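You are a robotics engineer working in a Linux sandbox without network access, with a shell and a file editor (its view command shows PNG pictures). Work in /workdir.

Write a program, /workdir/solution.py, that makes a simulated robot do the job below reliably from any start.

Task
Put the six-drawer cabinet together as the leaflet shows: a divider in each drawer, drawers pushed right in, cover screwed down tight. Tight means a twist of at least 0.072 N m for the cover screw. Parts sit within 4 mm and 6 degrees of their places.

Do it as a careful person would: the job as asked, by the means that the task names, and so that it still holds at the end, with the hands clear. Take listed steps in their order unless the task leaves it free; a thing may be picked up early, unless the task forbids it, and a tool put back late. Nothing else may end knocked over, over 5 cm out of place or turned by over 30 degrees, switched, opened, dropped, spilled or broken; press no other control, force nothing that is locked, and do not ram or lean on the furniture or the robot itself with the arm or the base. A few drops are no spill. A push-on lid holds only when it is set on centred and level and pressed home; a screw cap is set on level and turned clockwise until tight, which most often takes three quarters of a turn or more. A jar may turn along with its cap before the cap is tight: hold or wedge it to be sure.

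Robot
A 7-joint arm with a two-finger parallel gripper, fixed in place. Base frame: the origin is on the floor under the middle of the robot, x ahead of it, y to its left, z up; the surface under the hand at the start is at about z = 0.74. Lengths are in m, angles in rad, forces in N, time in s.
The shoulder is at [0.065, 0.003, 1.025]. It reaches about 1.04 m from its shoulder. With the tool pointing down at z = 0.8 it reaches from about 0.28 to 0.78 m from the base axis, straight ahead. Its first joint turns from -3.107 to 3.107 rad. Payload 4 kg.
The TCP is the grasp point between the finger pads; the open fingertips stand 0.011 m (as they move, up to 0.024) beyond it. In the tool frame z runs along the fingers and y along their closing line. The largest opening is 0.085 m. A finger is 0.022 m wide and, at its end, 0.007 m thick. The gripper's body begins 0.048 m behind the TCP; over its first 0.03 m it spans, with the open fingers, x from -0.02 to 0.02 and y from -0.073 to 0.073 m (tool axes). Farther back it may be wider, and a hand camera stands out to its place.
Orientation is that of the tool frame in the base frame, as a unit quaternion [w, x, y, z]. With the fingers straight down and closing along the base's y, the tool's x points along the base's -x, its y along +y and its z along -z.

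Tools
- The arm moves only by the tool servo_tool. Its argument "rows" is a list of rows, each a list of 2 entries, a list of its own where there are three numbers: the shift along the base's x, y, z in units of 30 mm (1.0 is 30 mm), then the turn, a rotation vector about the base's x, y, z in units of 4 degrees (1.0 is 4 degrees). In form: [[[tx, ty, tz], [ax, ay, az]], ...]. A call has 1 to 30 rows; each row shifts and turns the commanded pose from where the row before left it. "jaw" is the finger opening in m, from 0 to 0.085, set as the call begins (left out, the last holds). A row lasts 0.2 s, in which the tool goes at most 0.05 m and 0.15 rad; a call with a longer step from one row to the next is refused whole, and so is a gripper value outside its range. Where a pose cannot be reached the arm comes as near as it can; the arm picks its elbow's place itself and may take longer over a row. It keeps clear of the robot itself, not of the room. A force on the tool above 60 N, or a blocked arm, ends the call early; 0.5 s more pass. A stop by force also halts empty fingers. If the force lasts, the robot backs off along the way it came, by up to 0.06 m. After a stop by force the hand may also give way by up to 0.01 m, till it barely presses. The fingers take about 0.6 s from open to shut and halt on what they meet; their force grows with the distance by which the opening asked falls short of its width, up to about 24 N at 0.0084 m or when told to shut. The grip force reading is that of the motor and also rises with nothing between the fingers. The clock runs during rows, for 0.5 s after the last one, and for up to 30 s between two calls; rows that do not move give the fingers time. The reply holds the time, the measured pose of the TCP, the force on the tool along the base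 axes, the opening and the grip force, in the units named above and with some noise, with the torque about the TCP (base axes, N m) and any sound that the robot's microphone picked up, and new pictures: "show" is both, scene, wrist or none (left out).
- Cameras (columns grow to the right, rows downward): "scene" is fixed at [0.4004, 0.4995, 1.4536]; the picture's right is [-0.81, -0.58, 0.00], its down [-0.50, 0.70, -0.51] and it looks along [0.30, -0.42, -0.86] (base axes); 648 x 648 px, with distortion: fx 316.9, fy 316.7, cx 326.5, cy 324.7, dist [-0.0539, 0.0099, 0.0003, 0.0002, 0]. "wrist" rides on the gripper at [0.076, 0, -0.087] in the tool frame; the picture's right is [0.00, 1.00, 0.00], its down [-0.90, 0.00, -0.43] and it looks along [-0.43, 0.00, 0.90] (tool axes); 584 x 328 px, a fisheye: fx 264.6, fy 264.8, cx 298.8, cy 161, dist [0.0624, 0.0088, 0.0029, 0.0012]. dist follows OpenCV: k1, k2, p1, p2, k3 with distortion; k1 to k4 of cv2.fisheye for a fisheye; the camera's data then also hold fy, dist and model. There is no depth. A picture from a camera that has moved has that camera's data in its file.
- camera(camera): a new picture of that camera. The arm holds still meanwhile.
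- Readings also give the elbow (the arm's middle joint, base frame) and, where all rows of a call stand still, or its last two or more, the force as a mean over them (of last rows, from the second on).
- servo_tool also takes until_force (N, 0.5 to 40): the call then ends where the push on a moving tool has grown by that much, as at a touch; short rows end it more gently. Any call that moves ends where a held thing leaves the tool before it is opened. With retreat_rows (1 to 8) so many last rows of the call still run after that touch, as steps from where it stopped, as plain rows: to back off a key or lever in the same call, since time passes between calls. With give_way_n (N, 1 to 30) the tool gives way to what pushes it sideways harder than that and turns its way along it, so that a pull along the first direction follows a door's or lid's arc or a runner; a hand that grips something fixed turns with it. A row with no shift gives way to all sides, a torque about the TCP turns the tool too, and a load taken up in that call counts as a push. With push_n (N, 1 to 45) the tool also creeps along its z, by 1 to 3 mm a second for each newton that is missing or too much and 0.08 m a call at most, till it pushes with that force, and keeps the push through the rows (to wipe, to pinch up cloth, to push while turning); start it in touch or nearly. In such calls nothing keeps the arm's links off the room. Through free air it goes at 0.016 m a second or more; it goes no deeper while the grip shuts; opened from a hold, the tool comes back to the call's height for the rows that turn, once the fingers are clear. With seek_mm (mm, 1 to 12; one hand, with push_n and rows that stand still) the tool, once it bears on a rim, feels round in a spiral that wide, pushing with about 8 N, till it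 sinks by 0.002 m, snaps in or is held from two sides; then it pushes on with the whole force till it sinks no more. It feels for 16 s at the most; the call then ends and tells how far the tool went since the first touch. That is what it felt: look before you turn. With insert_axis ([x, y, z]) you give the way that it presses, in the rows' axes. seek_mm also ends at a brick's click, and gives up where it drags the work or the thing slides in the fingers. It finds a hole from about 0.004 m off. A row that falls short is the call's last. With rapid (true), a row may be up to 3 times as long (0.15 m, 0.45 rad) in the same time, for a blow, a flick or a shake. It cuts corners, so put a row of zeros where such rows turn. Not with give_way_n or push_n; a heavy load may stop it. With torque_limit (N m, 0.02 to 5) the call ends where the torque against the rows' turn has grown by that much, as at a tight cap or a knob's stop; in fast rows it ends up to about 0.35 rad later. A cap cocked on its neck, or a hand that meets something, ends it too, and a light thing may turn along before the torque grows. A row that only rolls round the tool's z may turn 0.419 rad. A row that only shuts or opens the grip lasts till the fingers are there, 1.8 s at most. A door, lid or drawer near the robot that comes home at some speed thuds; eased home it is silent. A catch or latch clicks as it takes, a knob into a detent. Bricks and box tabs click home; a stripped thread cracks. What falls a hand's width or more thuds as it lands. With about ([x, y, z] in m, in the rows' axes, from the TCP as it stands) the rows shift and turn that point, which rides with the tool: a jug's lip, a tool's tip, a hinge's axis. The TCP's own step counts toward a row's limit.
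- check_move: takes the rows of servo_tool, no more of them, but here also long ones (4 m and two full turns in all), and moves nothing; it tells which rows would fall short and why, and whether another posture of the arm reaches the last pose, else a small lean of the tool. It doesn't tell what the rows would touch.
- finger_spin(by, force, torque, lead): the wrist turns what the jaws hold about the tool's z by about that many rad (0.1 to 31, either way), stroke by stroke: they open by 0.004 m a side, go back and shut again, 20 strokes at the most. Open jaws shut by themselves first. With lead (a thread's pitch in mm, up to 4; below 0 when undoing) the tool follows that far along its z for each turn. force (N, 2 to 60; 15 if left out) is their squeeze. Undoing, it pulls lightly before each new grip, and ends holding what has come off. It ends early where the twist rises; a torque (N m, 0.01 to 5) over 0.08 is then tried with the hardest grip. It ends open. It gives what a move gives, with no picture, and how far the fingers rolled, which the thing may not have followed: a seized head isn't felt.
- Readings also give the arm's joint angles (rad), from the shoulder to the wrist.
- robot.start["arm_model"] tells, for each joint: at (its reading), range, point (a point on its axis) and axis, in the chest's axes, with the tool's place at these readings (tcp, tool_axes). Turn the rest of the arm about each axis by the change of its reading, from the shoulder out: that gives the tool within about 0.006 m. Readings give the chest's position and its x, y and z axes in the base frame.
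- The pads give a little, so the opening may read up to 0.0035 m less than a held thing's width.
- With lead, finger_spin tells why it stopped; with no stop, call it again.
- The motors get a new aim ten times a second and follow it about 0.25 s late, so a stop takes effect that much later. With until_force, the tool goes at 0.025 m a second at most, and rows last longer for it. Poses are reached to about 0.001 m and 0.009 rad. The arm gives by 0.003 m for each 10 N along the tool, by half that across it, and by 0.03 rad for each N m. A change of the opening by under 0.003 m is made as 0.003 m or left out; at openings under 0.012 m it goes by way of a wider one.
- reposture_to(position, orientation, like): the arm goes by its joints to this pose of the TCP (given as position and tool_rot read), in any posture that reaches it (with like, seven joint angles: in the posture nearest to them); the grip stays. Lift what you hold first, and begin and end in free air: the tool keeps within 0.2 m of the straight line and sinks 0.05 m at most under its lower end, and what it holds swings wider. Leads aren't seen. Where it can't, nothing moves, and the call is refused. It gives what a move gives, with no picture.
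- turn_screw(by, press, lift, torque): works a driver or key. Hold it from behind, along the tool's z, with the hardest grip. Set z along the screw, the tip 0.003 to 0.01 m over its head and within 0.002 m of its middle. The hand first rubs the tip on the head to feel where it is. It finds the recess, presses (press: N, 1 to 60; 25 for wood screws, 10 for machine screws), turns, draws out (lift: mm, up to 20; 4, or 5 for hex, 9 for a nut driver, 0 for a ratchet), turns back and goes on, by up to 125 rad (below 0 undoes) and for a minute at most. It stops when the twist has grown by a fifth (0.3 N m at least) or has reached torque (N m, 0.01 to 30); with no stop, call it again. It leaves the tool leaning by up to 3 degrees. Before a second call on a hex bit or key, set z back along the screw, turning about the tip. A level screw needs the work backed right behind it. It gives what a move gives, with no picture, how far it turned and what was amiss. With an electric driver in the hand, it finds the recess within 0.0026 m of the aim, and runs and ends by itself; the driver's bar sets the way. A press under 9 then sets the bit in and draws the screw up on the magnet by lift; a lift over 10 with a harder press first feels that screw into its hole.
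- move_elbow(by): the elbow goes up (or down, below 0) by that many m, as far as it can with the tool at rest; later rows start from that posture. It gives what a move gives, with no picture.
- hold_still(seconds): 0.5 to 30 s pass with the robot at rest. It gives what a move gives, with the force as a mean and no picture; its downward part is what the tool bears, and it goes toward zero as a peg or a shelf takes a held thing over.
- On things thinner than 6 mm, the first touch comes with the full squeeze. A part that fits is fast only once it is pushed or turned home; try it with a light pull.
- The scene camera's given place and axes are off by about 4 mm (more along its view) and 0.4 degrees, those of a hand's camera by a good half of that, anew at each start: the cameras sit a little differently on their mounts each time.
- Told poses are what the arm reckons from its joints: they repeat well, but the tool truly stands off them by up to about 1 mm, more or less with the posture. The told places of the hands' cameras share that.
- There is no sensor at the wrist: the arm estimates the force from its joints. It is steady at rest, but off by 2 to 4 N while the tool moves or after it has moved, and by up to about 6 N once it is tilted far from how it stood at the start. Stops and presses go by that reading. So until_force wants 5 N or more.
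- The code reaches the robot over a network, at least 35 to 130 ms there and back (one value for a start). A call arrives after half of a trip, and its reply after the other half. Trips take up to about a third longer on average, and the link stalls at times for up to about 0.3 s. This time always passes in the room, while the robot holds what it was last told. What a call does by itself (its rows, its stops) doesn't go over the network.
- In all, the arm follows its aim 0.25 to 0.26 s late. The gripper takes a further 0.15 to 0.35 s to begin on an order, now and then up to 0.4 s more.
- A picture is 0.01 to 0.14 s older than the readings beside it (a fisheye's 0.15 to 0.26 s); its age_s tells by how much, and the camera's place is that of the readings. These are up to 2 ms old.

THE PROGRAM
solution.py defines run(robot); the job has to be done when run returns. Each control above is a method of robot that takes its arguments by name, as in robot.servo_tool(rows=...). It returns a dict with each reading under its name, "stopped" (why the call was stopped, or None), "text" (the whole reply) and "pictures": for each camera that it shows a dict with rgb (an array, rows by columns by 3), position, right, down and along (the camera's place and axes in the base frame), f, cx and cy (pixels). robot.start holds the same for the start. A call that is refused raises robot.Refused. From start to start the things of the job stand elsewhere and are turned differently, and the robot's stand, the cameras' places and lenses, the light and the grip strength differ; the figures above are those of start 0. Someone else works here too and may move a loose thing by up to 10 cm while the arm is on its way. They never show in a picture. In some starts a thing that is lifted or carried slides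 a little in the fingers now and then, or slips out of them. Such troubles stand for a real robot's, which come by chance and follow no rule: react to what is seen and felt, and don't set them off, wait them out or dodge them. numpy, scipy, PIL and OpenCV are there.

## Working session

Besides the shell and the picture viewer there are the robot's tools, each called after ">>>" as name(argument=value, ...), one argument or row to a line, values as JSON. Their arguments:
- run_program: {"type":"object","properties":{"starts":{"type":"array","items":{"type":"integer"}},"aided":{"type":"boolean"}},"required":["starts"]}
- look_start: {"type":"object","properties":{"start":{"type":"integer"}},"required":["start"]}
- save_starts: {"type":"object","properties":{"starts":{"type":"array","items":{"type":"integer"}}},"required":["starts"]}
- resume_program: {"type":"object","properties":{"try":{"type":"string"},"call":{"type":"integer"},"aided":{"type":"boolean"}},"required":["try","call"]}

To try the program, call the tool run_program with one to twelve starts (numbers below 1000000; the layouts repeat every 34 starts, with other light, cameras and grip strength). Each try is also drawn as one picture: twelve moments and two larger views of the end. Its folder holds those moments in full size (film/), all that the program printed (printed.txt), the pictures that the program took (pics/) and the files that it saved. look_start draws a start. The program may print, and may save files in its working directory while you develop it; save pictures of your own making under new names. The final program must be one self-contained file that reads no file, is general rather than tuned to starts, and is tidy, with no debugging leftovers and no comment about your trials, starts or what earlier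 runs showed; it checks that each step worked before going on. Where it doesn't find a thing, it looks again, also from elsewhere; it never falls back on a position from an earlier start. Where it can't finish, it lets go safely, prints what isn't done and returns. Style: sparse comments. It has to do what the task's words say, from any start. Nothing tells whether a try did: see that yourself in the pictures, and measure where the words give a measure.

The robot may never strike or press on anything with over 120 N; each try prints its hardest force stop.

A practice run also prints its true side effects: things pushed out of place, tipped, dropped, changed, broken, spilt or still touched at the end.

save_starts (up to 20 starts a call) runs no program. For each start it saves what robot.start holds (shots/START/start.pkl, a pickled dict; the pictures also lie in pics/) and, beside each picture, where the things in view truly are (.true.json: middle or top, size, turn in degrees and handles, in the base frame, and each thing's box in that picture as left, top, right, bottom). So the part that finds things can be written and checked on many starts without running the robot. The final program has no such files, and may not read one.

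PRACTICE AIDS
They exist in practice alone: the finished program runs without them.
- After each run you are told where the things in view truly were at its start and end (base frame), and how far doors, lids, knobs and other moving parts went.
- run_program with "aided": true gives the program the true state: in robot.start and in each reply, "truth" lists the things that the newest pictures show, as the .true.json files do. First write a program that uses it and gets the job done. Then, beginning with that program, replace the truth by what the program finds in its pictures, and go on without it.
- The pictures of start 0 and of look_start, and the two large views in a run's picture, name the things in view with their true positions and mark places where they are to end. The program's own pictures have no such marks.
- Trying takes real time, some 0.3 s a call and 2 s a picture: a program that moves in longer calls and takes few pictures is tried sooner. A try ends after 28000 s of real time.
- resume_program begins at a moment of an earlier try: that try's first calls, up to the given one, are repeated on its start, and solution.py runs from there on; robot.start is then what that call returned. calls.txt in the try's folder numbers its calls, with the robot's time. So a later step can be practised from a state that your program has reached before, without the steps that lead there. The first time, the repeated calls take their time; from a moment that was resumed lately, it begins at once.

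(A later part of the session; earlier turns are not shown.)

View /workdir/v/a.png

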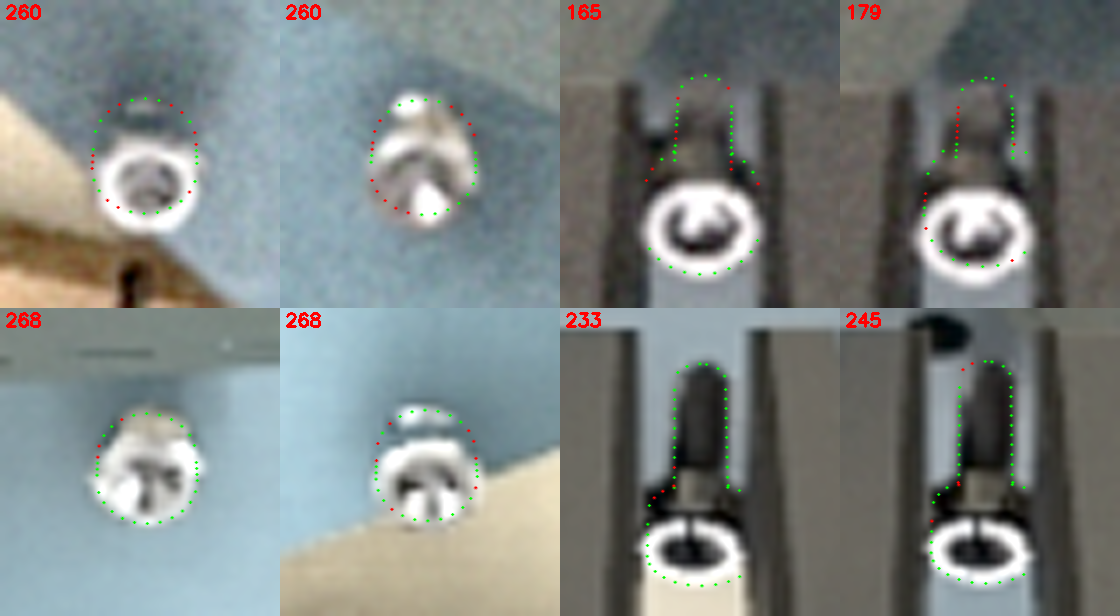

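```bash
cd /workdir && cat src/c_parts.py src/d_sight.py
```

```text
# ---------------------------------------------------------------- the parts (mm, origin at the middle of the foot)

BAYS = (-0.057, 0.0, 0.057)
SLOTS = [(i - 2.5) * 34 for i in range(6)]
LANDS = [-102.6] + [y + side for y in SLOTS for side in (-2.2, 2.2)] + [102.6]

FRAME = Shape([[-100, 100, -57.8, 57.8, 4, 15.6]]
              + mirrored([[87.9, 100, -57.8, 57.8, 15.6, 88], [84.25, 87.9, -54.5, 48.5, 15.6, 49.8],
                          [27.2, 29.9, -53.75, 48.3, 15.6, 49.8]])
              + mirrored([[84.25, 87.9, 54.5, 57.8, 15.6, 88]], 'xy'),
              rings=[(x, 0, 88, 2.67) for x in (-94, 94)], hidden=mirrored([[92, 96, 38, 42, 88, 92]], 'xy'))
COVER = Shape([[-100, 100, -58, 58, 2, 7]], rings=[(x, y, 7, 2.65) for x in (-94, 94) for y in (-40, 0, 40)],
              hidden=[[-52, 52, -6, 6, 7, 44], [-80, 80, -45, 45, 0, 2]])
SHELF = Shape([[-87, 87, -51, 51, 0, 3.5]] + mirrored([[27.2, 29.9, -51, 51, 3.5, 36.8], [84.4, 87, -51, 51, 3.5, 36.8]]))
PANEL = Shape([[-87, 87, -1.8, 1.8, 0, 71]], step=5)
STAND = Shape([[-70, 70, -19.8, 19.8, 0, 5]] + mirrored([[-70, 70, 2.2, 19.8, 5, 20]], 'y'))
DRAWER = Shape([[-26, 26, -50, 50, 0, 3.3], [-11, 11, -63, -50, 4, 13.5]] + mirrored([[23.4, 26, -50, 50, 3.3, 32]])
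               + mirrored([[-23.4, 23.4, 47.4, 50, 3.3, 32]], 'y'), hidden=mirrored([[20.5, 23.4, 2, 4.5, 3.3, 30]], 'xy'))
DIVIDER = Shape([[-22.5, 22.5, -1.5, 1.5, 0, 27]], step=3)
RACK = Shape([[-29.8, 29.8, -102.6, 102.6, 0, 5], [-29.8, 29.8, 102.6, 145, 0, 12.9]]
             + [[-29.8, 29.8, a, b, 5, 13.6] for a, b in zip(LANDS[::2], LANDS[1::2])])
SCREW = Turned([(2.1, 0, 13.5), (4.15, 13.5, 17.5)])
HEAD = Turned([(4.15, -4, 0)])
PADS = Lines([[(-10.9, 42.6, -22), (-10.9, 42.6, 5)], [(-6, 42.6, 11), (6, 42.6, 11)], [(11, 45.5, 7.3), (11, 48, 7.3)],
              [(11, 44.1, -22), (11, 44.1, 5)], [(11, 49.2, -22), (11, 49.2, 5)], [(11, 45.5, -26.4), (11, 48, -26.4)]])


def fingertip(width):
    """How far the fingertips stand beyond the TCP."""
    return 0.0242 - 0.05715 * (1 - np.sqrt(1 - (width / 0.1143 - 0.087) ** 2))


def finger_boxes(width):
    half, tip = width * 500, fingertip(width) / MM
    boxes = mirrored([[-11.5, 11.5, half - 0.5, half + 8, tip - 38, tip + 0.5],
                      [-14, 14, half + 2, half + 17, tip - 48, tip - 22],
                      [-20, 20, 0.6 * half, half + 30, -48, tip - 42]], 'y') + [[-22, 22, -73, 73, -80, -48]]
    return np.array(boxes).reshape(-1, 3, 2) * MM


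@functools.cache
def hand_points(width):
    """Points all over the fingers, the gripper's body, the camera and the wrist."""
    rear = np.array([[-42, 42, -48, 48, -170, -85], [42, 102, -40, 40, -130, -78], [-42, 42, -42, 42, -350, -190]])
    boxes = np.concatenate([finger_boxes(width), rear.reshape(-1, 3, 2) * MM])
    return np.concatenate([list(itertools.product(*[np.linspace(a, b, 2 + int((b - a) / (0.007 - 0.12 * min(0, box[2, 1]))))
                                                    for a, b in box])) for box in boxes])


class Grip:
    """A pinch with the fingertips at a point (mm) of a part, leaning about the closing line."""

    def __init__(self, at, yaw, thick, lean=0, fits=True):
        self.width, self.opening, self.lean = thick * MM, (thick + 15) * MM, lean
        self.fits = fits
        self.pose = flat(*np.array(at) * MM, yaw * DEG) @ turn(y=lean * DEG) @ DOWN @ shift(z=-fingertip(self.width))

    def suits(self, place, floor):
        """Whether the hand comes from above and clears the floor when the part has this pose."""
        T = place @ self.pose
        return T[2, 2] < -0.4 and apply(T, hand_points(self.width))[:, 2].min() > floor - 0.6 * MM


def grips(spots, leans, fits=True):
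    return [Grip(at, yaw + half, thick, lean, fits) for at, yaw, thick in spots for half in (0, 180) for lean in leans]


def resting(shape, R):
    """The shape, turned so, on the level z = 0 with its centre over the origin."""
    return shift(*-apply(R, shape.centre)[:2], -apply(R, shape.corners)[:, 2].min()) @ R


class Kind:
    """What a part looks like from above (colours on levels, outline), how it can be held and how it can lie."""

    def __init__(self, name, shape, colour, levels, holds=(), even=True, stances=None):
        self.name, self.shape, self.colour, self.levels = name, shape, colour, levels
        self.grips, self.even = holds, even
        self.plate = len(shape.boxes) == 1
        self.foot = shape.boxes[0] if shape is DRAWER else np.c_[shape.low, shape.high]
        self.stances = stances or [resting(shape, np.eye(4))]


SLIGHT, STEEP = range(-20, 21, 10), range(-50, 51, 10)
DRAWER_GRIPS = (grips([((0, -48.7, 18), 0, 2.6)], [0])
                + grips([((0, y, 18), 0, 2.6) for y in (-48.7, 48.7)] + [((0, y, 16), 90, 52) for y in (-25, 0, 25)]
                        + [((x, y, 17), 90, 2.6) for x in (-24.7, 24.7) for y in (-25, 25)], STEEP, False))
SHELF_GRIPS = (grips([((0, 0, 15), 90, 59.8)], SLIGHT)
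               + grips([((0, y, 17), 90, 59.8) for y in (-25, 0, 25)] + [((x, 0, 15), 90, 2.7) for x in (-85.7, 85.7)], STEEP, False))
# The panel is held off its middle, so that the camera looks down past one end.
PANEL_GRIPS = [Grip((side * max(0, 22 + 2.1 * lean), 0, 48), 90 + side * 90, 3.6, lean) for side in (-1, 1) for lean in SLIGHT]
# A lying screw is taken by its head between the pads' corners, which leaves its tip free.
SCREW_GRIPS = (grips([((0, 0, 12.5), yaw, 8.5) for yaw in range(0, 180, 30)], [0]) + [Grip((-6.7, 0, 10.6), 0, 8.5, -18)]
               + [Grip((3.7, 0, 13), yaw, 8.5, sign * lean, False) for yaw, sign in ((0, -1), (180, 1)) for lean in [81]])
LYING = shift(-0.0087, 0, 0.0021) @ turn(y=81 * DEG)
KINDS = {kind.name: kind for kind in [
    Kind('frame', FRAME, 'teal', (0.015, 0.045), grips([((0, 0, 28), 90, 59.8)], SLIGHT, False), even=False),
    Kind('cover', COVER, 'teal', (0.005,), grips([((0, 0, 26), 0, 12)], SLIGHT) + grips([((0, 0, 26), 0, 12)], STEEP, False)),
    Kind('blue drawer', DRAWER, 'blue', (0.003, 0.028), DRAWER_GRIPS, even=False),
    Kind('yellow drawer', DRAWER, 'yellow', (0.003, 0.028), DRAWER_GRIPS, even=False),
    Kind('rack', RACK, 'wood', (0.003, 0.015), even=False),
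    Kind('shelf', SHELF, 'grey', (0.003, 0.015), SHELF_GRIPS),
    Kind('stand', STAND, 'wood', (0.003, 0.015)),
    Kind('back panel', PANEL, 'wood', (), PANEL_GRIPS),
    Kind('divider', DIVIDER, 'grey', (), grips([((0, 0, 13), 0, 3)], [0])),
    Kind('screw', SCREW, 'grey', (), SCREW_GRIPS, stances=[LYING]),
]}


class Part:
    def __init__(self, name, place=np.eye(4), base=None):
        self.name, self.kind, self.shape, self.pose = name, KINDS[name], KINDS[name].shape, place
        self.base, self.load, self.fitted = None, [], None
        self.rest_on(base)

    def move_to(self, place):
        for part in self.load:
            part.move_to(place @ inv(self.pose) @ part.pose)
        self.pose = place

    def rest_on(self, base):
        if self.base:
            self.base.load.remove(self)
        self.base = base
        if base:
            base.load.append(self)

    def root(self):
        return self.base.root() if self.base else self

    def family(self):
        return [self] + [part for rider in self.load for part in rider.family()]

    def whole(self):
        shape = self.shape
        for part in self.family()[1:]:
            if part.shape is not SCREW:
                shape = shape.bearing(part.shape, inv(self.pose) @ part.pose)
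        return shape

    @property
    def centre(self):
        return apply(self.pose, self.shape.centre)


# ---------------------------------------------------------------- pictures

# log(red / green) and log(blue / green), less the table's
TINTS = {'table': [(0, 0)], 'grey': [(-0.06, 0.15)], 'teal': [(-0.3, 0.28)], 'wood': [(0.2, -0.1)],
         'blue': [(-0.4, 0.75), (-0.7, 1.0)], 'yellow': [(0.2, -0.8), (0.22, -1.5)], 'other': [(-0.6, -0.3), (0.7, -0.3)]}
COLOURS = list(TINTS)


class View:
    """A picture of the wrist camera, with the tool's pose and the opening at that moment."""

    def __init__(self, picture, width, mount):
        self.lens, self.width = picture, width
        self.image = picture['rgb'].astype(np.float32)
        axes = Rotation.from_matrix(np.stack([picture['right'], picture['down'], picture['along']], 1)).as_matrix()
        self.tool = pose(picture['position'], axes) @ inv(MOUNT)
        self.camera = self.tool @ mount
        grain = np.abs(self.image - cv2.GaussianBlur(self.image, (0, 0), 2))
        self.faint = 0.8 + 1.1 * np.median(grain)
        self.labels = None

    def project(self, points):
        p, lens = apply(inv(self.camera), points), self.lens
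        r = np.hypot(p[..., 0], p[..., 1]) + 1e-12
        angle = np.arctan2(r, p[..., 2])
        scale = angle * np.polyval(list(lens['dist'][3::-1]) + [1], angle ** 2) / r
        return np.stack([p[..., 0] * scale * lens['f'] + lens['cx'], p[..., 1] * scale * lens['fy'] + lens['cy']], -1)

    def shows(self, points, others=(), border=4):
        """Which points lie in the picture, not hidden by the hand or the other parts."""
        pixels, eye = self.project(points), self.camera[:3, 3]
        seen = ((pixels > border) & (pixels < np.array(self.image.shape[1::-1]) - 1 - border)).all(1)
        for boxes, T in [(finger_boxes(self.width), self.tool)] + [(part.shape.boxes, part.pose) for part in others]:
            seen[seen] = ~hides(boxes, apply(inv(T), eye), apply(inv(T), points[seen]))
        return seen

    def tones(self, blur=1.2):
        """Per pixel: the two colour ratios and the brightness, as logarithms."""
        r, g, b = np.log(cv2.GaussianBlur(self.image, (0, 0), blur) + 3).transpose(2, 0, 1)
        return np.stack([r - g, b - g, g], -1)

    def colours(self, points, table):
        """The index in COLOURS of what the picture shows at these points."""
        if self.labels is None:
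            tones = self.tones() - table
            away = [np.min([np.linalg.norm(tones[..., :2] - tint, axis=-1) for tint in TINTS[name]], 0) for name in COLOURS]
            self.labels = np.argmin(away, 0)
            self.labels[(self.labels < 2) & (tones[..., 2] < -1.2)] = COLOURS.index('other')
        pixels = np.clip(np.rint(self.project(points)).astype(int), 0, np.array(self.image.shape[1::-1]) - 1)
        return self.labels[pixels[:, 1], pixels[:, 0]]

    def ground(self, size):
        """The picture without what is smaller than so many pixels, and how much each pixel stands out from that."""
        plain = copy.copy(self)
        plain.image, plain.labels = np.float32(cv2.medianBlur(np.uint8(self.image), size)), None
        return plain, np.abs(self.tones(0.8) - plain.tones(0.8)) @ np.float32([1, 2, 0.5])


def table_tone(views):
    tones = np.concatenate([view.tones(2)[10:200:3, 100:-100:3].reshape(-1, 3) for view in views])
    counts, *bins = np.histogram2d(tones[:, 0], tones[:, 1], 100, [[-1, 1], [-1, 1]])
    counts = ndimage.gaussian_filter(counts, 1)
    # The table is the most yellowish of the colours that fill much of the pictures.
    peaks = np.argwhere((counts == ndimage.maximum_filter(counts, 5)) & (counts > 0.3 * counts.max()))
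    i, j = peaks[peaks[:, 1].argmin()]
    return np.median(tones[np.linalg.norm(tones[:, :2] - [bins[0][i] + 0.01, bins[1][j] + 0.01], axis=1) < 0.05], 0)


# ---------------------------------------------------------------- fitting a shape's edges to pictures

class Edges:
    """The edges that a picture shows across a shape's outline, up to reach pixels from it."""

    def __init__(self, view, shape, T, others, reach, most=900):
        self.view = view
        local, tangents = shape.outline(apply(inv(T), view.camera[:3, 3]))
        points, tangents = apply(T, local), tangents @ T[:3, :3].T
        pixels = view.project(points)
        along = (view.project(points + 1e-3 * tangents) - pixels) / 1e-3
        length = np.linalg.norm(along, axis=1)
        keep = np.flatnonzero((isinstance(shape, Lines) | view.shows(points, others)) & (length > 2))
        keep = keep[::len(keep) // most + 1]
        self.local, self.pixels, self.normals = local[keep], pixels[keep], unit(along[keep])[:, ::-1] * [-1, 1]
        self.worth = np.minimum(2 * np.linalg.norm(np.cross(unit(points - view.camera[:3, 3]), unit(tangents)), axis=1), 1)[keep]
        along = unit(along[keep]) * np.clip(length[keep, None] / 10, 0.25, 1)
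        steps = np.arange(-np.ceil(2 * reach) - 5, np.ceil(2 * reach) + 6) / 2
        self.offsets = steps[4:-4]
        self.peaks = self.strength = np.zeros((0, len(self.offsets)))
        if len(keep):
            xy = (self.pixels[:, None] + steps[:, None] * self.normals[:, None]).astype(np.float32)
            profile = np.mean([cv2.remap(view.image, xy + np.float32(k * along[:, None]), None, cv2.INTER_CUBIC,
                                         borderMode=cv2.BORDER_REPLICATE) for k in (-2.4, -1.2, 0, 1.2, 2.4)], 0)
            slope = np.linalg.norm(2 * ndimage.gaussian_filter1d(profile, 1.3, axis=1, order=1), axis=2)[:, 3:-3]
            before, at, after = slope[:, :-2], slope[:, 1:-1], slope[:, 2:]
            self.peaks = self.offsets + 0.25 * (before - after) / np.minimum(before - 2 * at + after, -1e-6)
            self.strength = np.clip((at / view.faint - 1) / 2.5, 0, 1) * ((at > before) & (at >= after))

    def match(self, spread):
        """Takes the likeliest edge for each point; gives how many points' worth of the outline are borne out."""
        merit = self.strength * np.exp(-0.5 * (np.clip(self.peaks / spread, -9, 9)) ** 2)
        best = np.arange(len(merit)), merit.argmax(1)
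        self.weights = self.strength[best]
        self.found = self.pixels + self.normals * np.where(self.weights > 0, self.peaks[best], 0)[:, None]
        return merit[best] @ self.worth

    def misfit(self, T, pivot):
        """Pixels from the outline to the matched edges, and how the outline answers to a nudge about the pivot."""
        points = apply(T, self.local)
        pixels = self.view.project(points)
        pull = np.stack([((self.view.project(points + 1e-5 * axis) - pixels) * self.normals).sum(1) / 1e-5
                         for axis in pivot[:3, :3].T], 1)
        return ((self.found - pixels) * self.normals).sum(1), np.c_[pull, np.cross(apply(inv(pivot), points), pull)]

    def trust(self, miss, spread):
        return self.weights * self.worth / (1 + (miss / spread) ** 2) ** 2 / 0.7 ** 2


def slack(x=0.0, y=0.0, z=0.0, rx=0.0, ry=0.0, rz=0.0):
    """How far a pose may be off, in mm and degrees."""
    return np.array([x * MM, y * MM, z * MM, rx * DEG, ry * DEG, rz * DEG]) + 1e-7


def search(shape, T, views, doubt, pivot, others):
    """The nudge within the doubt that puts most of the outline on edges, tried over the three widest ways."""
    sets = [Edges(view, shape, T, others, 1, 900 // len(views)) for view in views]
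    for edges in sets:
        edges.match(1)
    motion = np.concatenate([edges.misfit(T, pivot)[1] for edges in sets]) * doubt
    if len(motion) < 3:
        return np.zeros(6)
    travel = np.sqrt(np.mean(motion ** 2, 0))
    ways = np.argsort(-travel)[:3]
    counts = np.clip(np.ceil(travel[ways] / 0.6), 1, 14).astype(int)
    blur = max(0.6, 0.8 * (travel[ways] / counts).max())
    reach = min(np.percentile(np.abs(motion[:, ways]).sum(1), 90) + 2, 45)
    sets = [Edges(view, shape, T, others, reach, 900 // len(views)) for view in views]
    strength = np.concatenate([edges.strength * edges.worth[:, None] for edges in sets])
    merit = ndimage.grey_dilation(np.log(strength + 1e-3), mode='nearest',
                                  structure=-0.5 * (np.arange(-12, 13)[None] / 2 / blur) ** 2)
    merit = np.exp(merit).astype(np.float32)
    merit[:, [0, -1]] = 0
    grid = np.array(list(itertools.product(*[np.linspace(-1, 1, 2 * n + 1) for n in counts])), np.float32)
    columns = np.float32(2 * motion[:, ways]) @ grid.T + np.float32(merit.shape[1] / 2)
    score = np.take_along_axis(merit, np.clip(columns, 0, merit.shape[1] - 1).astype(np.int32), 1).mean(0)
    step = np.zeros(6)
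    step[ways] = grid[np.argmax(score * (1 - 0.03 * (grid ** 2).sum(1)))]
    return step * doubt


def fit(shape, T, views, doubt, pivot=None, others=()):
    """The pose near T that suits the pictures, the share of the outline that they bear out, and its point count."""
    pivot = T if pivot is None else pivot
    step = search(shape, T, views, doubt, pivot, others)
    for spread in (1.5, 1.0, 0.7):
        sets = [Edges(view, shape, nudge(T, step, pivot), others, 2 * spread) for view in views]
        merit, count = sum(edges.match(spread) for edges in sets), sum(edges.worth.sum() for edges in sets)
        for _ in range(3):
            normal, pull = np.diag(4 / doubt ** 2), -4 * step / doubt ** 2
            for edges in sets:
                miss, motion = edges.misfit(nudge(T, step, pivot), pivot)
                weighed = motion.T * edges.trust(miss, spread)
                normal, pull = normal + weighed @ motion, pull + weighed @ miss
            step = step + np.linalg.solve(normal, pull)
    return nudge(T, step, pivot), merit / max(count, 8), count


def fit_held(shape, T, view, pivot, others):
    """As fit, for a part between the pads: it can slide and swivel along them, and hardly move across them."""
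    best = fit(shape, T, [view], slack(1.5, 0.7, 1.2, 0.7, 1.2, 0.7), pivot, others)
    for swivel in (0, -5, 5, -10, 10, -16, 16):
        slid = fit(shape, nudge(T, slack(z=2, ry=swivel), pivot), [view], slack(6, 0.7, 6, 0.7, 3.5, 0.7), pivot, others)
        margin = 0.04 + 0.002 * abs(swivel)
        if slid[1] - margin > best[1]:
            best = slid[0], slid[1] - margin, slid[2]
    return best


def plate_end(part, T, view, table):
    """How far along its length a plate seen edge-on stands from T, by the lower corner nearer the camera."""
    side, offsets = np.sign(apply(inv(T), view.camera[:3, 3])[0]), np.arange(-60, 61) * 1e-4
    points = apply(T, [[(side * (part.shape.high[0] + x), y * part.shape.high[1], 0) for y in (-0.4, 0, 0.4)] for x in offsets])
    profile = cv2.remap(view.image, np.float32(view.project(points)), None, cv2.INTER_CUBIC).mean(1)
    tones = np.log(np.maximum(ndimage.gaussian_filter1d(profile, 3, axis=0), 0) + 3)
    tints = tones[:, [0, 2]] - tones[:, [1]] - table[:2]
    change = np.linalg.norm(tints[20:] - tints[:-20], axis=1)
    edge = 10 + np.argmax(change >= max(0.6 * change.max(), 0.15))
    if change.max() < 0.15 or np.linalg.norm(tints[:edge - 9].mean(0) - TINTS[part.kind.colour][0]) > 0.3:
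        return np.inf
    slope = np.linalg.norm(ndimage.gaussian_filter1d(profile, 3.5, axis=0, order=1), axis=1)
    return side * offsets[edge + np.argmax(slope[edge:edge + 13])]


def lying_screw(views, spot):
    """The pose of a screw that lies near a spot on a plain level, and how well its silhouette matches."""
    xy = np.stack(np.mgrid[-56:57, -56:57], -1) * 0.5 * MM
    points = spot + np.dstack([xy, np.full(xy.shape[:2], 0.0033)])
    odd = np.mean([cv2.remap(np.minimum(view.ground(41)[1], 0.45), np.float32(view.project(points)), None, cv2.INTER_LINEAR)
                   for view in views], 0)
    best = -1, None
    for yaw in np.arange(0, 360, 5) * DEG:
        along, across = np.abs((xy[28:-28, 28:-28] @ turn(z=yaw)[:2, :2] - [[[[0, 0]]], [[[0.0067, 0]]]]) / MM).transpose(3, 0, 1, 2)
        out = np.minimum(np.maximum(along[0] - 8.7, across[0] - 2.1), np.maximum(along[1] - 2.4, across[1] - 4.15))
        score = cv2.matchTemplate(odd, np.float32(np.clip(0.5 - out, 0, 1)), cv2.TM_CCOEFF_NORMED, mask=np.float32(out < 4))
        cell = np.unravel_index(np.nan_to_num(score, posinf=0).argmax(), score.shape)
        best = max(best, (score[cell], flat(*spot + np.r_[xy[28:, 28:][cell], 0], yaw) @ LYING), key=lambda found: found[0])
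    return best[::-1]


def support(shape, T, views, others=()):
    """The share of the outline that the pictures bear out; a middling one if little of it is seen."""
    sets = [Edges(view, shape, T, others, 2) for view in views]
    return (sum(edges.match(0.8) for edges in sets) + 3) / (sum(edges.worth.sum() for edges in sets) + 10)


def facing(shape, T, views, others=()):
    """By how much the pictures favour the pose over the same turned about."""
    return support(shape.marks(), T, views, others) - support(shape.marks(), T @ ABOUT, views, others)


def calibrate(views, known, mount, height):
    """Adjusts the camera's mount, the table's height, the parts' poses and the arm's small errors to one another."""
    pairs, parts = [], [part for part in known if not part.base]
    for (i, view), (j, part) in itertools.product(enumerate(views), enumerate(parts)):
        others = [other for other in known if other is not part]
        if view.shows(apply(part.pose, part.shape.corners)).sum() >= 4:
            T, share, count = fit(part.shape, part.pose, [view], slack(9, 9, 4, rz=4), others=others)
            if share > 0.35 and count > 60:
                pairs.append((i, j, T, others))
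    doubt = np.concatenate([slack(3, 3, 3, 0.3, 0.3, 0.3), [0.5 * MM]] + [slack(0.4, 0.4, 0.4, 0.04, 0.04, 0.04)] * len(views)
                           + [slack(30, 30, 0, rz=20)] * len(parts))
    state, tools, places = np.zeros(len(doubt)), [view.tool for view in views], [part.pose for part in parts]
    sets = [Edges(views[i], parts[j].shape, T, others, 2) for i, j, T, others in pairs]
    pads = [Edges(view, PADS, fit(PADS, view.tool, [view], slack(5, 5, 8))[0], (), 2) for view in views[::2]]
    for spread in (8, 3, 1.5, 1.0, 0.7, 0.7):
        if spread < 1.5:
            sets = [Edges(views[i], parts[j].shape, parts[j].pose, others, 2 * spread) for i, j, _, others in pairs]
        normal, pull = np.diag(1 / doubt ** 2), -state / doubt ** 2
        for (i, j, _, _), edges in zip(pairs, sets):
            edges.match(min(spread, 1))
            miss, by_part = edges.misfit(parts[j].pose, places[j])
            by_mount, by_arm = (-edges.misfit(parts[j].pose, pivot)[1] for pivot in (views[i].camera, tools[i]))
            motion = np.c_[by_mount, by_part[:, 2], by_arm, by_part]
            columns = np.r_[0:7, 7 + 6 * i + np.arange(6), 7 + 6 * (len(views) + j) + np.arange(6)]
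            weighed = motion.T * edges.trust(miss, spread)
            normal[np.ix_(columns, columns)] += weighed @ motion
            pull[columns] += weighed @ miss
        for edges, step in zip(pads, state[7:].reshape(-1, 6)[::2]):
            edges.match(1)
            miss, motion = edges.misfit(nudge(edges.view.tool, step, edges.view.tool), edges.view.camera)
            normal[:6, :6] += motion.T * edges.trust(miss, spread) @ motion
            pull[:6] -= motion.T * edges.trust(miss, spread) @ miss
        state += np.linalg.solve(normal, pull)
        steps, fixed = state[7:].reshape(-1, 6), nudge(mount, state[:6], mount)
        for view, tool, step in zip(views, tools, steps):
            view.camera = nudge(tool, step, tool) @ fixed
        for part, place, step in zip(parts, places, steps[len(views):]):
            part.move_to(shift(z=state[6]) @ nudge(place, step, place))
    return fixed, height + state[6]
```

```bash
cd /workdir && cat src/e_map.py src/f_cell.py
```

```text
# ---------------------------------------------------------------- the table seen from above

CELL = 0.004
GRID = np.stack(np.meshgrid(np.arange(0, 1.15, CELL), np.arange(-0.75, 0.85, CELL), indexing='ij'), -1)


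def cells_at(z):
    return np.c_[GRID.reshape(-1, 2), np.full(GRID[..., 0].size, z)]


def footprint(shape, T, margin=0.0):
    """The cells under a shape, and within the margin of it."""
    corners = apply(T, shape.corners + margin * np.sign(shape.corners - shape.centre))
    hull = cv2.convexHull(np.int32(16 * (corners[:, :2] - GRID[0, 0]) / CELL)[:, ::-1].copy())
    return cv2.fillConvexPoly(np.zeros(GRID.shape[:2], np.uint8), hull, 1, shift=4) > 0


class Plan:
    """The colours that a set of pictures shows on levels above the table."""

    def __init__(self, views, height, table):
        self.views, self.height, self.table, self.levels = views, height, table, {}

    def level(self, z):
        if z not in self.levels:
            points = cells_at(self.height + z)
            labels = [np.where(view.shows(points), view.colours(points, self.table), -1) for view in self.views]
            self.levels[z] = np.array(labels, np.int8).reshape(-1, *GRID.shape[:2])
        return self.levels[z]

    def share(self, colours, heights):
        """Per cell, the share of the pictures that show one of the colours; zero where none looks."""
        labels = np.concatenate([self.level(z) for z in heights])
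        return np.isin(labels, [COLOURS.index(c) for c in colours]).sum(0) / np.maximum((labels >= 0).sum(0), 1)

    def top(self):
        """The cells of the table top, with what stands on it."""
        patches, _ = ndimage.label(ndimage.binary_opening(self.share(['table'], [0]) > 0.6, iterations=2))
        sizes = np.bincount(patches.ravel())[1:]
        cells = np.argwhere(np.isin(patches, 1 + np.flatnonzero(sizes > 0.2 * sizes.max(initial=0))))
        inside = np.zeros(patches.shape, np.uint8)
        if len(cells):
            cv2.fillConvexPoly(inside, cv2.convexHull(cells[:, ::-1].astype(np.int32)), 1)
        return inside > 0

    def bare_round(self, shape, T):
        """The share of the cells round a standing shape where the table shows."""
        return np.mean(self.share(['table'], [0])[footprint(shape, T, 0.014) & ~footprint(shape, T, 0.004)] > 0.2)

    def clutter(self, parts):
        """Points over the table that no picture sees past, to the table or to one of the parts."""
        cells = GRID[::2, ::2][self.top()[::2, ::2]]
        points = np.concatenate([np.c_[cells, np.full(len(cells), self.height + z)] for z in np.arange(0.012, 0.2, 0.012)])
        sights = np.zeros(len(points))
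        for view in self.views:
            shown = view.shows(points)
            past = shown & (view.colours(points, self.table) == 0)
            for part in parts:
                box, eye = np.c_[part.shape.low - 0.005, part.shape.high + 0.005], view.camera[:3, 3]
                ray = np.flatnonzero(shown & ~past)
                past[ray] = hides(box[None], apply(inv(part.pose), eye), apply(inv(part.pose), 9 * points[ray] - 8 * eye))
            points, sights = points[~past], (sights + shown)[~past]
        return cKDTree(points[sights > 1])

    def oblongs(self, colours, heights, size, count):
        """The poses (up to a half turn) of the patches most like an oblong of this size and colour."""
        fill = np.float32(np.clip((self.share(colours, heights) - 0.35) / 0.5, 0, 1))
        xy = np.stack(np.meshgrid(*[np.arange(-40, 41) * CELL] * 2, indexing='ij'), -1)
        yaws, scores = np.arange(0, 180, 4) * DEG, []
        for yaw in yaws:
            out = (np.abs(xy @ turn(z=yaw)[:2, :2]) - np.array(size) / 2).max(2)
            inner, outer = np.clip(0.5 - out / CELL, 0, 1), np.clip(3.5 - out / CELL, 0, 1)
            scores.append(cv2.filter2D(fill, -1, np.float32(inner / inner.sum() - 0.8 * (outer - inner) / (outer - inner).sum())))
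        best, which, found = np.max(scores, 0) * self.top(), np.argmax(scores, 0), []
        while len(found) < count and best.max() > 0.25:
            cell = np.unravel_index(best.argmax(), best.shape)
            found.append(flat(*GRID[cell], self.height, yaws[which[cell]]))
            local = (GRID - GRID[cell]) @ found[-1][:2, :2]
            best[(np.abs(local) < np.array(size) / 2 + 0.4 * min(size)).all(2)] = 0
        return found

    def specks(self, colour, z, left_out):
        """Small spots on a plain ground of this colour and level, the clearest first."""
        points, total, count = cells_at(self.height + z + 0.003), 0, 0
        for view in self.views:
            ground, odd = view.ground(17)
            odd = cv2.GaussianBlur(np.minimum(odd, 0.7), (0, 0), 1.5)
            plain = (view.shows(points) & (ground.colours(points, self.table) == COLOURS.index(colour))).reshape(left_out.shape)
            pixels = np.float32(view.project(points)).reshape(GRID.shape)
            total, count = total + plain / (cv2.remap(odd, pixels, None, cv2.INTER_LINEAR) + 0.02) ** 2, count + plain
        odd = np.where(left_out, 0.08, np.where(count > 1, np.sqrt(count / (total + 1e-6)), 0.7))
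        ring = np.abs(np.hypot(*np.mgrid[-5:6, -5:6]) - 4.7) < 0.6
        clarity = (odd / ndimage.percentile_filter(odd, 75, footprint=ring)) * (count > 1) * self.top()
        cells = np.argwhere((clarity == ndimage.maximum_filter(clarity, 5)) & (clarity > 1.8))
        self.clarity = clarity
        return [np.r_[GRID[i, j], self.height + z] for i, j in sorted(cells, key=lambda cell: -clarity[tuple(cell)])]


# ---------------------------------------------------------------- looking, taking and putting

class Mishap(Exception):
    """A step did not go as meant."""


class Slid(Mishap):
    """A plate has shifted in the fingers; seen edge-on, it cannot be told how."""


class Bench:
    """The arm with its camera, and what is known of the things on the table."""

    def __init__(self, robot):
        self.robot, self.arm = robot, Arm(robot)
        self.mount, self.height, self.tone, self.plan, self.clutter = MOUNT, 0.74, None, None, None
        self.offsets = itertools.cycle((0, 9, -9))
        self.frame, rack, stand = Part('frame'), Part('rack'), Part('stand')
        self.kit = [self.frame, Part('cover')] + [Part(colour + ' drawer') for colour in ('blue', 'yellow') for _ in BAYS]
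        self.kit += [rack, stand, Part('shelf'), Part('back panel', shift(z=0.005), stand)]
        self.kit += [Part('divider', shift(0, y * MM, 0.005), rack) for y in SLOTS]
        self.parts, self.worked = [], np.zeros((0, 1, 2), np.int32)
        self.held, self.hold, self.grip, self.origin = None, None, None, None

    def named(self, name):
        return [part for part in self.parts if part.name == name]

    def near(self, part):
        return [other for other in self.parts if other is not part and np.linalg.norm(other.centre - part.centre) < 0.3]

    def move(self, *goals, **options):
        arrived = self.arm.move(*goals, **options)
        if self.held:
            self.held.move_to(self.arm.tool @ self.hold)
        return arrived

    def go(self, *goals, **options):
        if not self.move(*goals, **options):
            raise Mishap('the arm was stopped: %s' % self.arm.stopped)

    def look(self, *goals, **options):
        self.go(*goals, rest=2, show='wrist', **options)
        return self.view()

    def view(self):
        return View(self.arm.reply['pictures']['wrist'], self.arm.width, self.mount)

    def route(self, goal):
        return self.arm.route(goal, self.height + 0.22)

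    def camera_at(self, at, yaw, pitch):
        R = turn(z=yaw) @ turn(y=pitch * DEG) @ DOWN
        return self.arm.within_reach(pose(at - R[:3, :3] @ MOUNT[:3, 3]) @ R)

    def eye_on(self, point, distance, swing=0, pitch=20):
        """The tool's pose that points the camera at a point; swing turns it from the easiest side."""
        yaw = np.pi + self.arm.kin.polar(point)[1] + swing * DEG
        along = (turn(z=yaw) @ turn(y=(pitch - 8) * DEG) @ DOWN @ MOUNT)[:3, 2]
        T = self.camera_at(point - distance * along, yaw, pitch)
        return T if pitch <= 0 or self.arm.kin.strain(T) < 0.9 else self.eye_on(point, distance, swing, pitch - 5)

    def scan(self):
        """Pictures of the whole table from high up, each time from other places."""
        views, offset = [], next(self.offsets)
        for bearing, radius, pitch in [(-35, 0.54, 30), (-10, 0.58, 35), (15, 0.58, 35), (38, 0.6, 37), (60, 0.54, 28),
                                       (65, 0.38, 16), (35, 0.48, 22), (20, 0.36, 15), (0, 0.48, 22), (-25, 0.38, 16)]:
            bearing = (bearing + offset) * DEG
            at = np.r_[self.arm.kin.shoulder[:2] + radius * np.array([np.cos(bearing), np.sin(bearing)]), self.height + 0.4]
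            goal = self.camera_at(at, np.pi + bearing, pitch)
            if not views:
                self.straighten(goal)
            views.append(self.look(goal, jaw=0.085))
        if self.tone is None:
            self.tone = table_tone(views)
        self.plan = Plan(views, self.height, self.tone)

    def straighten(self, goal):
        """Goes to a high pose and brings the elbow up there."""
        if self.arm.tool[2, 3] < self.height + 0.28:
            self.go(*self.route(goal))
        if np.abs(self.arm.joints - self.arm.kin.joints(self.arm.tool))[[0, 2]].max() > 0.5:
            self.arm.reposture(goal)

    def spot(self, shape, T, doubt):
        """Fits a standing shape to the pictures of the plan that show most of it; gives its pose and a score."""
        corners = apply(T, shape.corners)
        views = sorted(self.plan.views, key=lambda view: (-view.shows(corners, self.parts).sum(), gap(view.camera, T)[0]))
        T, share, _ = fit(shape, T, views[:4], doubt, others=self.parts)
        return T, share * min(1, 0.3 + self.plan.bare_round(shape, T))

    def find(self, part):
        """Looks in the plan for a part, with what it bears: first where it was, then wherever its colours show."""
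        kind, shape = part.kind, part.whole()
        size, middle = kind.foot[:2, 1] - kind.foot[:2, 0], kind.foot[:2].mean(1)
        T, score = self.spot(shape, part.pose, slack(5, 5, 0, rz=3)) if part.pose[2, 3] else (None, 0)
        if score < 0.42:
            for place in self.plan.oblongs({rider.kind.colour for rider in part.family()}, kind.levels, size, 6):
                if any(other.shape.covers(apply(inv(other.pose), place[None, :3, 3]))[0] for other in self.parts):
                    continue
                for along, half in itertools.product((0, -0.022, 0.022), [np.eye(4)] + [ABOUT] * (kind.shape is RACK)):
                    if score < 0.52 or half is ABOUT and not along:
                        guess = place @ half @ shift(*np.eye(2)[size.argmax()] * along - middle)
                        T, score = max((T, score), self.spot(shape, guess, slack(14, 14, 0, rz=8)), key=lambda r: r[1])
                if score > 0.52:
                    break
            if score > 0.3 and not kind.even and kind.shape is not RACK and facing(shape, T, self.plan.views, self.parts) < 0:
                T = T @ ABOUT
        if score > 0.33:
            part.move_to(T)
            self.parts += part.family()
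        return score

    def survey(self):
        """Locates all parts anew, and calibrates the camera on them whenever the frame has a new place."""
        self.scan()
        before, self.parts = self.frame.pose, [part for part in self.named('screw') if not part.base]
        standing = [part for part in self.kit if not part.base and part.kind.levels]
        for part in standing:
            self.find(part)
        if self.frame in self.parts and gap(before, self.frame.pose)[0] > 0.01:
            close = [self.look(*self.route(self.eye_on(self.frame.centre, 0.27, swing, pitch)))
                     for swing, pitch in ((-110, 10), (-40, 25), (40, 25), (110, 10))]
            self.mount, self.height = calibrate(self.plan.views + close, self.parts, self.mount, self.height)
            for part in self.parts:
                if part.shape in (FRAME, DRAWER) and not part.base:
                    if facing(part.whole(), part.pose, close + self.plan.views * (part is not self.frame), self.near(part)) < 0:
                        part.move_to(part.pose @ ABOUT)
            self.plan = Plan(self.plan.views, self.height, self.tone)
            for part in standing:
                if part not in self.parts:
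                    self.find(part)
        self.clutter = self.plan.clutter(self.parts)
        for part in self.parts:
            corners = (apply(part.pose, part.shape.corners)[:, :2] - GRID[0, 0]) / CELL
            self.worked = cv2.convexHull(np.concatenate([self.worked, np.int32(corners[:, None, ::-1])]))

    def clash(self, T, width, part=None):
        """How much the hand at this pose would run into parts other than this one, or into space not seen to be free."""
        points = apply(T, hand_points(width))
        hits = points[:, 2] < self.height - MM
        for other in self.parts:
            if other is not part:
                local = apply(inv(other.pose), points)
                close = np.flatnonzero(other.shape.covers(local, 3 * MM))
                hits[close] |= other.shape.holds(local[close], 3 * MM)
        unknown = self.clutter.query(points, distance_upper_bound=0.012)[0] < 1
        return 3 * hits.any() + 0.05 * hits.sum() + 0.7 * unknown.any() + 0.02 * unknown.sum()

    def strain(self, T):
        return max(self.arm.kin.strain(T), self.arm.kin.strain(shift(z=0.06) @ T))

    def eyes_on(self, point, distance):
        """Two clear pictures of a point from different sides, as near as there is room."""
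        options = []
        for far, swing in itertools.product((0, 0.04, 0.08, 0.13), range(-135, 136, 45)):
            T = self.eye_on(point, distance + far, swing, 15 if abs(swing) < 60 else 5)
            eye = apply(T, self.mount[:3, 3])
            hidden = any(hides(part.shape.boxes, apply(inv(part.pose), eye), apply(inv(part.pose), [point + 0.005 * UP]))[0]
                         for part in self.parts if part.shape is not SCREW)
            options.append((10 * far + self.arm.kin.strain(T) + 2 * hidden + 2 * self.clash(shift(z=-0.01) @ T, 0.05), eye, T))
        _, first, A = min(options, key=lambda option: option[0])
        _, _, B = min(options, key=lambda option: option[0] - 2 * np.linalg.norm(unit(option[1] - point) - unit(first - point)))
        return [self.look(*self.route(T), jaw=0.05) for T in (A, B)]

    def ways_to(self, part, seats):
        """The grips that can bring a part to one of its seats, as (cost, grip, seat)."""
        ways = []
        for grip in part.kind.grips:
            costs = []
            for seat in seats if grip.fits else ():
                end = seat @ grip.pose
                if part.shape is SCREW:
                    extra = self.clash(end, grip.opening, part)
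                else:
                    # From over a side wall the camera would not see into the cabinet.
                    extra = 0.5 * (abs(apply(inv(self.frame.pose) @ end, MOUNT[:3, 3])[0]) > 0.1)
                if self.strain(end) <= 1:
                    costs.append((self.strain(end) + extra + abs(grip.lean) / 25 + 0.05 * abs(self.arm.kin.joints(end)[6]), grip, seat))
            ways += sorted(costs, key=lambda way: way[0])[:1]
        return ways

    def choose(self, part, place, ways):
        """The cheapest of the ways for a part that has this pose."""
        options = []
        for cost, grip, end in ways:
            start = place @ grip.pose
            if grip.suits(place, self.height) and self.strain(start) <= 1:
                options.append((cost + self.strain(start) + 0.05 * abs(self.arm.kin.joints(start)[6]), grip, end))
        best = np.inf, None, None
        for cost, grip, end in sorted(options, key=lambda option: option[0]):
            if cost < best[0]:
                cost += max(self.clash(place @ grip.pose @ shift(z=-back), grip.opening, part) for back in (0, 0.055))
                best = min(best, (cost, grip, end), key=lambda option: option[0])
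        return best

    def measure(self, part, view, doubt):
        """Fits a standing part to a picture, first as one with all that it is joined to."""
        root = part.root()
        others = [other for other in self.near(root) if other.root() is not root]
        if root.shape is SCREW and doubt[0] > 2 * MM:
            root.move_to(lying_screw([view], np.r_[root.centre[:2], self.height])[0])
            doubt = slack(1, 1, 0, rz=3)
        T, share, count = fit(root.whole(), root.pose, [view], doubt, pose(root.centre), others)
        if share < 0.35 or count < 12:
            raise Mishap('the %s is not where it was' % root.name)
        root.move_to(T)
        if root.load:
            self.refine(part, view, slack(1, 1, 0, rz=0.7))

    def refine(self, part, view, doubt):
        T, share, count = fit(part.shape, part.pose, [view], doubt, others=self.near(part))
        if share > 0.4 and count > 15:
            part.move_to(T)
        return share

    def measure_held(self, view, ends=True):
        part, pivot = self.held, view.tool @ shift(z=fingertip(self.grip.width) - 0.008)
        if part.kind.plate:
            T, share, _ = fit(part.shape, view.tool @ self.hold, [view], slack(0, 1, 0, 0.3, 0, 0.8), pivot, self.near(part))
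        else:
            T, share, _ = fit_held(part.shape, view.tool @ self.hold, view, pivot, self.near(part))
        if share < 0.3:
            raise Mishap('the %s is not in the hand' % part.name)
        if part.kind.plate and ends and abs(plate_end(part, T, view, self.tone)) > 2 * MM:
            raise Slid('the %s has slid in the fingers' % part.name)
        self.hold = inv(view.tool) @ T
        part.move_to(T)

    def take(self, part, grip):
        hover = part.pose @ grip.pose @ shift(0, 0.03 * part.kind.plate, -0.055)
        view = self.look(*self.route(self.arm.within_reach(hover)), jaw=grip.opening)
        self.measure(part.base or part, view, slack(5, 5, 0.5, rz=3))
        if part.base and self.refine(part, view, slack(8 if part.kind.plate else 1.2, 1.2, 0, rz=1.5)) < 0.4:
            raise Mishap('the %s is not in its holder' % part.name)
        if not part.kind.even and facing(part.shape, part.pose, [view], self.near(part)) < -0.1:
            part.move_to(part.pose @ ABOUT)
            raise Slid('the %s faces the other way' % part.name)
        goal = part.pose @ grip.pose
        self.go(goal @ shift(z=-0.04), goal @ shift(z=-0.03))
        if part.shape is SCREW:
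            self.measure(part.base or part, self.look(shift(z=0.004) @ goal, pace=0.005, until_force=8), slack(1.5, 1.5, 0.3, rz=2))
            goal = part.pose @ grip.pose
            self.go(shift(z=0.002) @ goal)
            self.arm.settle(shift(z=0.002) @ goal, [fingertip(grip.width) * UP], 0.5 * MM)
            goal = shift(z=goal[2, 3] - self.arm.tool[2, 3]) @ self.arm.aim
        if not self.move(goal, pace=0.002 if part.shape is SCREW else 0.005, rest=1, until_force=8) and gap(goal, self.arm.tool)[0] > 2.5 * MM:
            raise Mishap('the fingers meet something at the %s' % part.name)
        self.arm.open(0, 'wrist')
        view = self.view()
        self.held, self.hold, self.grip = part, inv(view.tool) @ part.pose, grip
        self.hold[1, 3] = inv(grip.pose)[1, 3]
        self.origin = part.base, inv(part.base.pose) @ part.pose if part.base else part.pose
        part.rest_on(None)
        self.measure_held(view, False)
        self.go(shift(z=0.035) @ self.arm.aim, pace=0.008)

    def put_back(self):
        """Returns the held part to where it was taken from; a plate settles level in its holder."""
        part, (holder, seat) = self.held, self.origin
        if not holder:
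            return self.set_down(seat)
        self.measure(holder, self.look(*self.route(self.tool_for(holder.pose @ shift(z=0.06) @ seat))), slack(5, 5, 0.5, rz=3))
        self.measure(holder, self.look(self.tool_for(holder.pose @ shift(z=0.032) @ seat)), slack(2, 2, 0.5, rz=1))
        self.move(self.tool_for(holder.pose @ shift(z=-0.002) @ seat), pace=0.003, until_force=10)
        self.release(holder)
        part.move_to(holder.pose @ seat)
        self.go(shift(z=0.055) @ self.arm.aim, pace=0.015)

    def release(self, base):
        self.arm.open(self.grip.opening - 0.003)
        self.held.rest_on(base)
        self.held = None

    def tool_for(self, place):
        return place @ inv(self.hold)

    def height_over(self, place):
        """How high the held part's highest lower corner stands over a place."""
        return apply(inv(place) @ self.held.pose, self.held.shape.corners[::2])[:, 2].max()

    def insert(self, base, seat, depth):
        """Lowers the held part to a seat (a pose on the base) that it enters from so high up."""
        def over(rise, x=0.0, y=0.0):
            return self.tool_for(base.pose @ shift(x, y, rise) @ seat)

        part = self.held
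        clear = max(depth + 0.035, self.height + 0.104 - (base.pose @ seat)[2, 3])
        for attempt, (x, y) in enumerate(np.array([(0, 0), (0, 0), (1, 0), (-1, 0), (0, 0.7), (0, -0.7)]) * MM):
            if part.shape is COVER:
                # The cover hides the frame unless it is turned across it.
                across = min((over(clear) @ turn(z=side * np.pi / 2) for side in (-1, 1)), key=lambda T: abs(self.arm.kin.joints(T)[6]))
                view = self.look(*([] if attempt else self.route(across)), across)
            else:
                view = self.look(*([] if attempt else self.route(over(clear))), over(clear))
            self.measure_held(view)
            self.measure(base, view, slack(5, 5, 0.5, rz=3))
            view = self.look(over(clear), over(depth + 0.005), pace=0.01, until_force=8)
            self.measure_held(view, part.shape is PANEL)
            if part.shape is not COVER:
                self.measure(base, view, slack(2, 2, 0.5, rz=1.5))
            self.go(over(depth + 0.0025, x, y))
            self.arm.settle(over(depth + 0.0025, x, y), apply(self.hold, part.shape.corners[::2]), 0.55 * MM)
            self.move(shift(z=-min(0.0085, depth + 0.004)) @ self.arm.aim, pace=0.002, until_force=6)
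            self.measure_held(self.look(), part.shape is PANEL)
            if self.height_over(base.pose @ seat) < depth - 0.0025:
                self.move(over(0.0005), pace=0.004, until_force=7)
                self.measure_held(self.look(), False)
                if self.height_over(base.pose @ seat) < 0.003:
                    return
            self.go(shift(z=max(0, over(depth + 0.005)[2, 3] - self.arm.aim[2, 3])) @ self.arm.aim, pace=0.008)
        raise Mishap('the %s does not go in' % part.name)

    def free_places(self, part, stance):
        """Poses where the part could rest so on bare table, each after its distance, the nearest first."""
        worked = ndimage.binary_dilation(cv2.fillConvexPoly(np.zeros(GRID.shape[:2], np.uint8), self.worked, 1), iterations=6)
        free = (self.plan.share(['table'], [0.003]) > 0.5) | footprint(part.shape, part.pose, 0.012)
        for other in self.parts:
            if other is not part:
                free &= ~footprint(other.shape, other.pose, 0.004)
        free &= worked
        xy = np.stack(np.meshgrid(*[np.arange(-36, 37) * CELL] * 2, indexing='ij'), -1)
        half = np.abs(apply(stance, part.shape.corners)[:, :2]).max(0) + (0.03 if part.shape is SCREW else 0.012)
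        step = 2 if part.shape is FRAME else 5
        places = []
        for swing in np.arange(-12, 12) * 15 * DEG:
            yaw = yaw_of(part.pose @ inv(stance)) + swing
            foot = (np.abs(xy @ turn(z=yaw)[:2, :2]) < half).all(2)
            fits = cv2.filter2D(np.float32(~free), -1, np.float32(foot)) < 0.5
            places += [(np.linalg.norm(at - part.centre[:2]) + 0.05 * abs(swing), at, yaw)
                       for at in GRID[::step, ::step][fits[::step, ::step]]]
        return ((far, flat(*at, self.height, yaw) @ stance) for far, at, yaw in sorted(places, key=lambda place: place[0]))

    def set_down(self, place):
        self.measure_held(self.look(*self.route(self.tool_for(shift(z=0.05) @ place))))
        self.go(self.tool_for(shift(z=0.01) @ place), pace=0.005, until_force=8)
        self.move(self.tool_for(shift(z=-0.0005) @ place), pace=0.002, until_force=6)
        part = self.held
        self.release(None)
        part.move_to(place)
        view = self.look(self.arm.within_reach(self.arm.aim @ shift(z=-0.055)), pace=0.015, jaw=self.grip.opening)
        self.measure(part, view, slack(4, 4, 0.5, rz=3))

    def fetch(self, part, effort):
        """Moves a part to the free place from where going on takes the least effort."""
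        starts = [self.choose(part, part.pose, [(abs(grip.lean) / 200, grip, None)]) for grip in part.kind.grips]
        starts = sorted((start for start in starts if start[0] < 3), key=lambda start: start[0])[:2]
        best = 9, None, None
        for far, place in self.free_places(part, part.kind.stances[0]):
            for cost, grip, _ in starts:
                cost += 3 * far
                if cost + 0.3 < best[0] and self.strain(place @ grip.pose) < 0.8:
                    cost += self.strain(place @ grip.pose) + effort(place)
                    if cost < best[0]:
                        cost += self.clash(place @ grip.pose, grip.opening, part)
                        best = min(best, (cost, grip, place), key=lambda option: option[0])
        if best[1] is None:
            raise Mishap('the %s cannot be brought within reach' % part.name)
        self.take(part, best[1])
        self.set_down(best[2])
```

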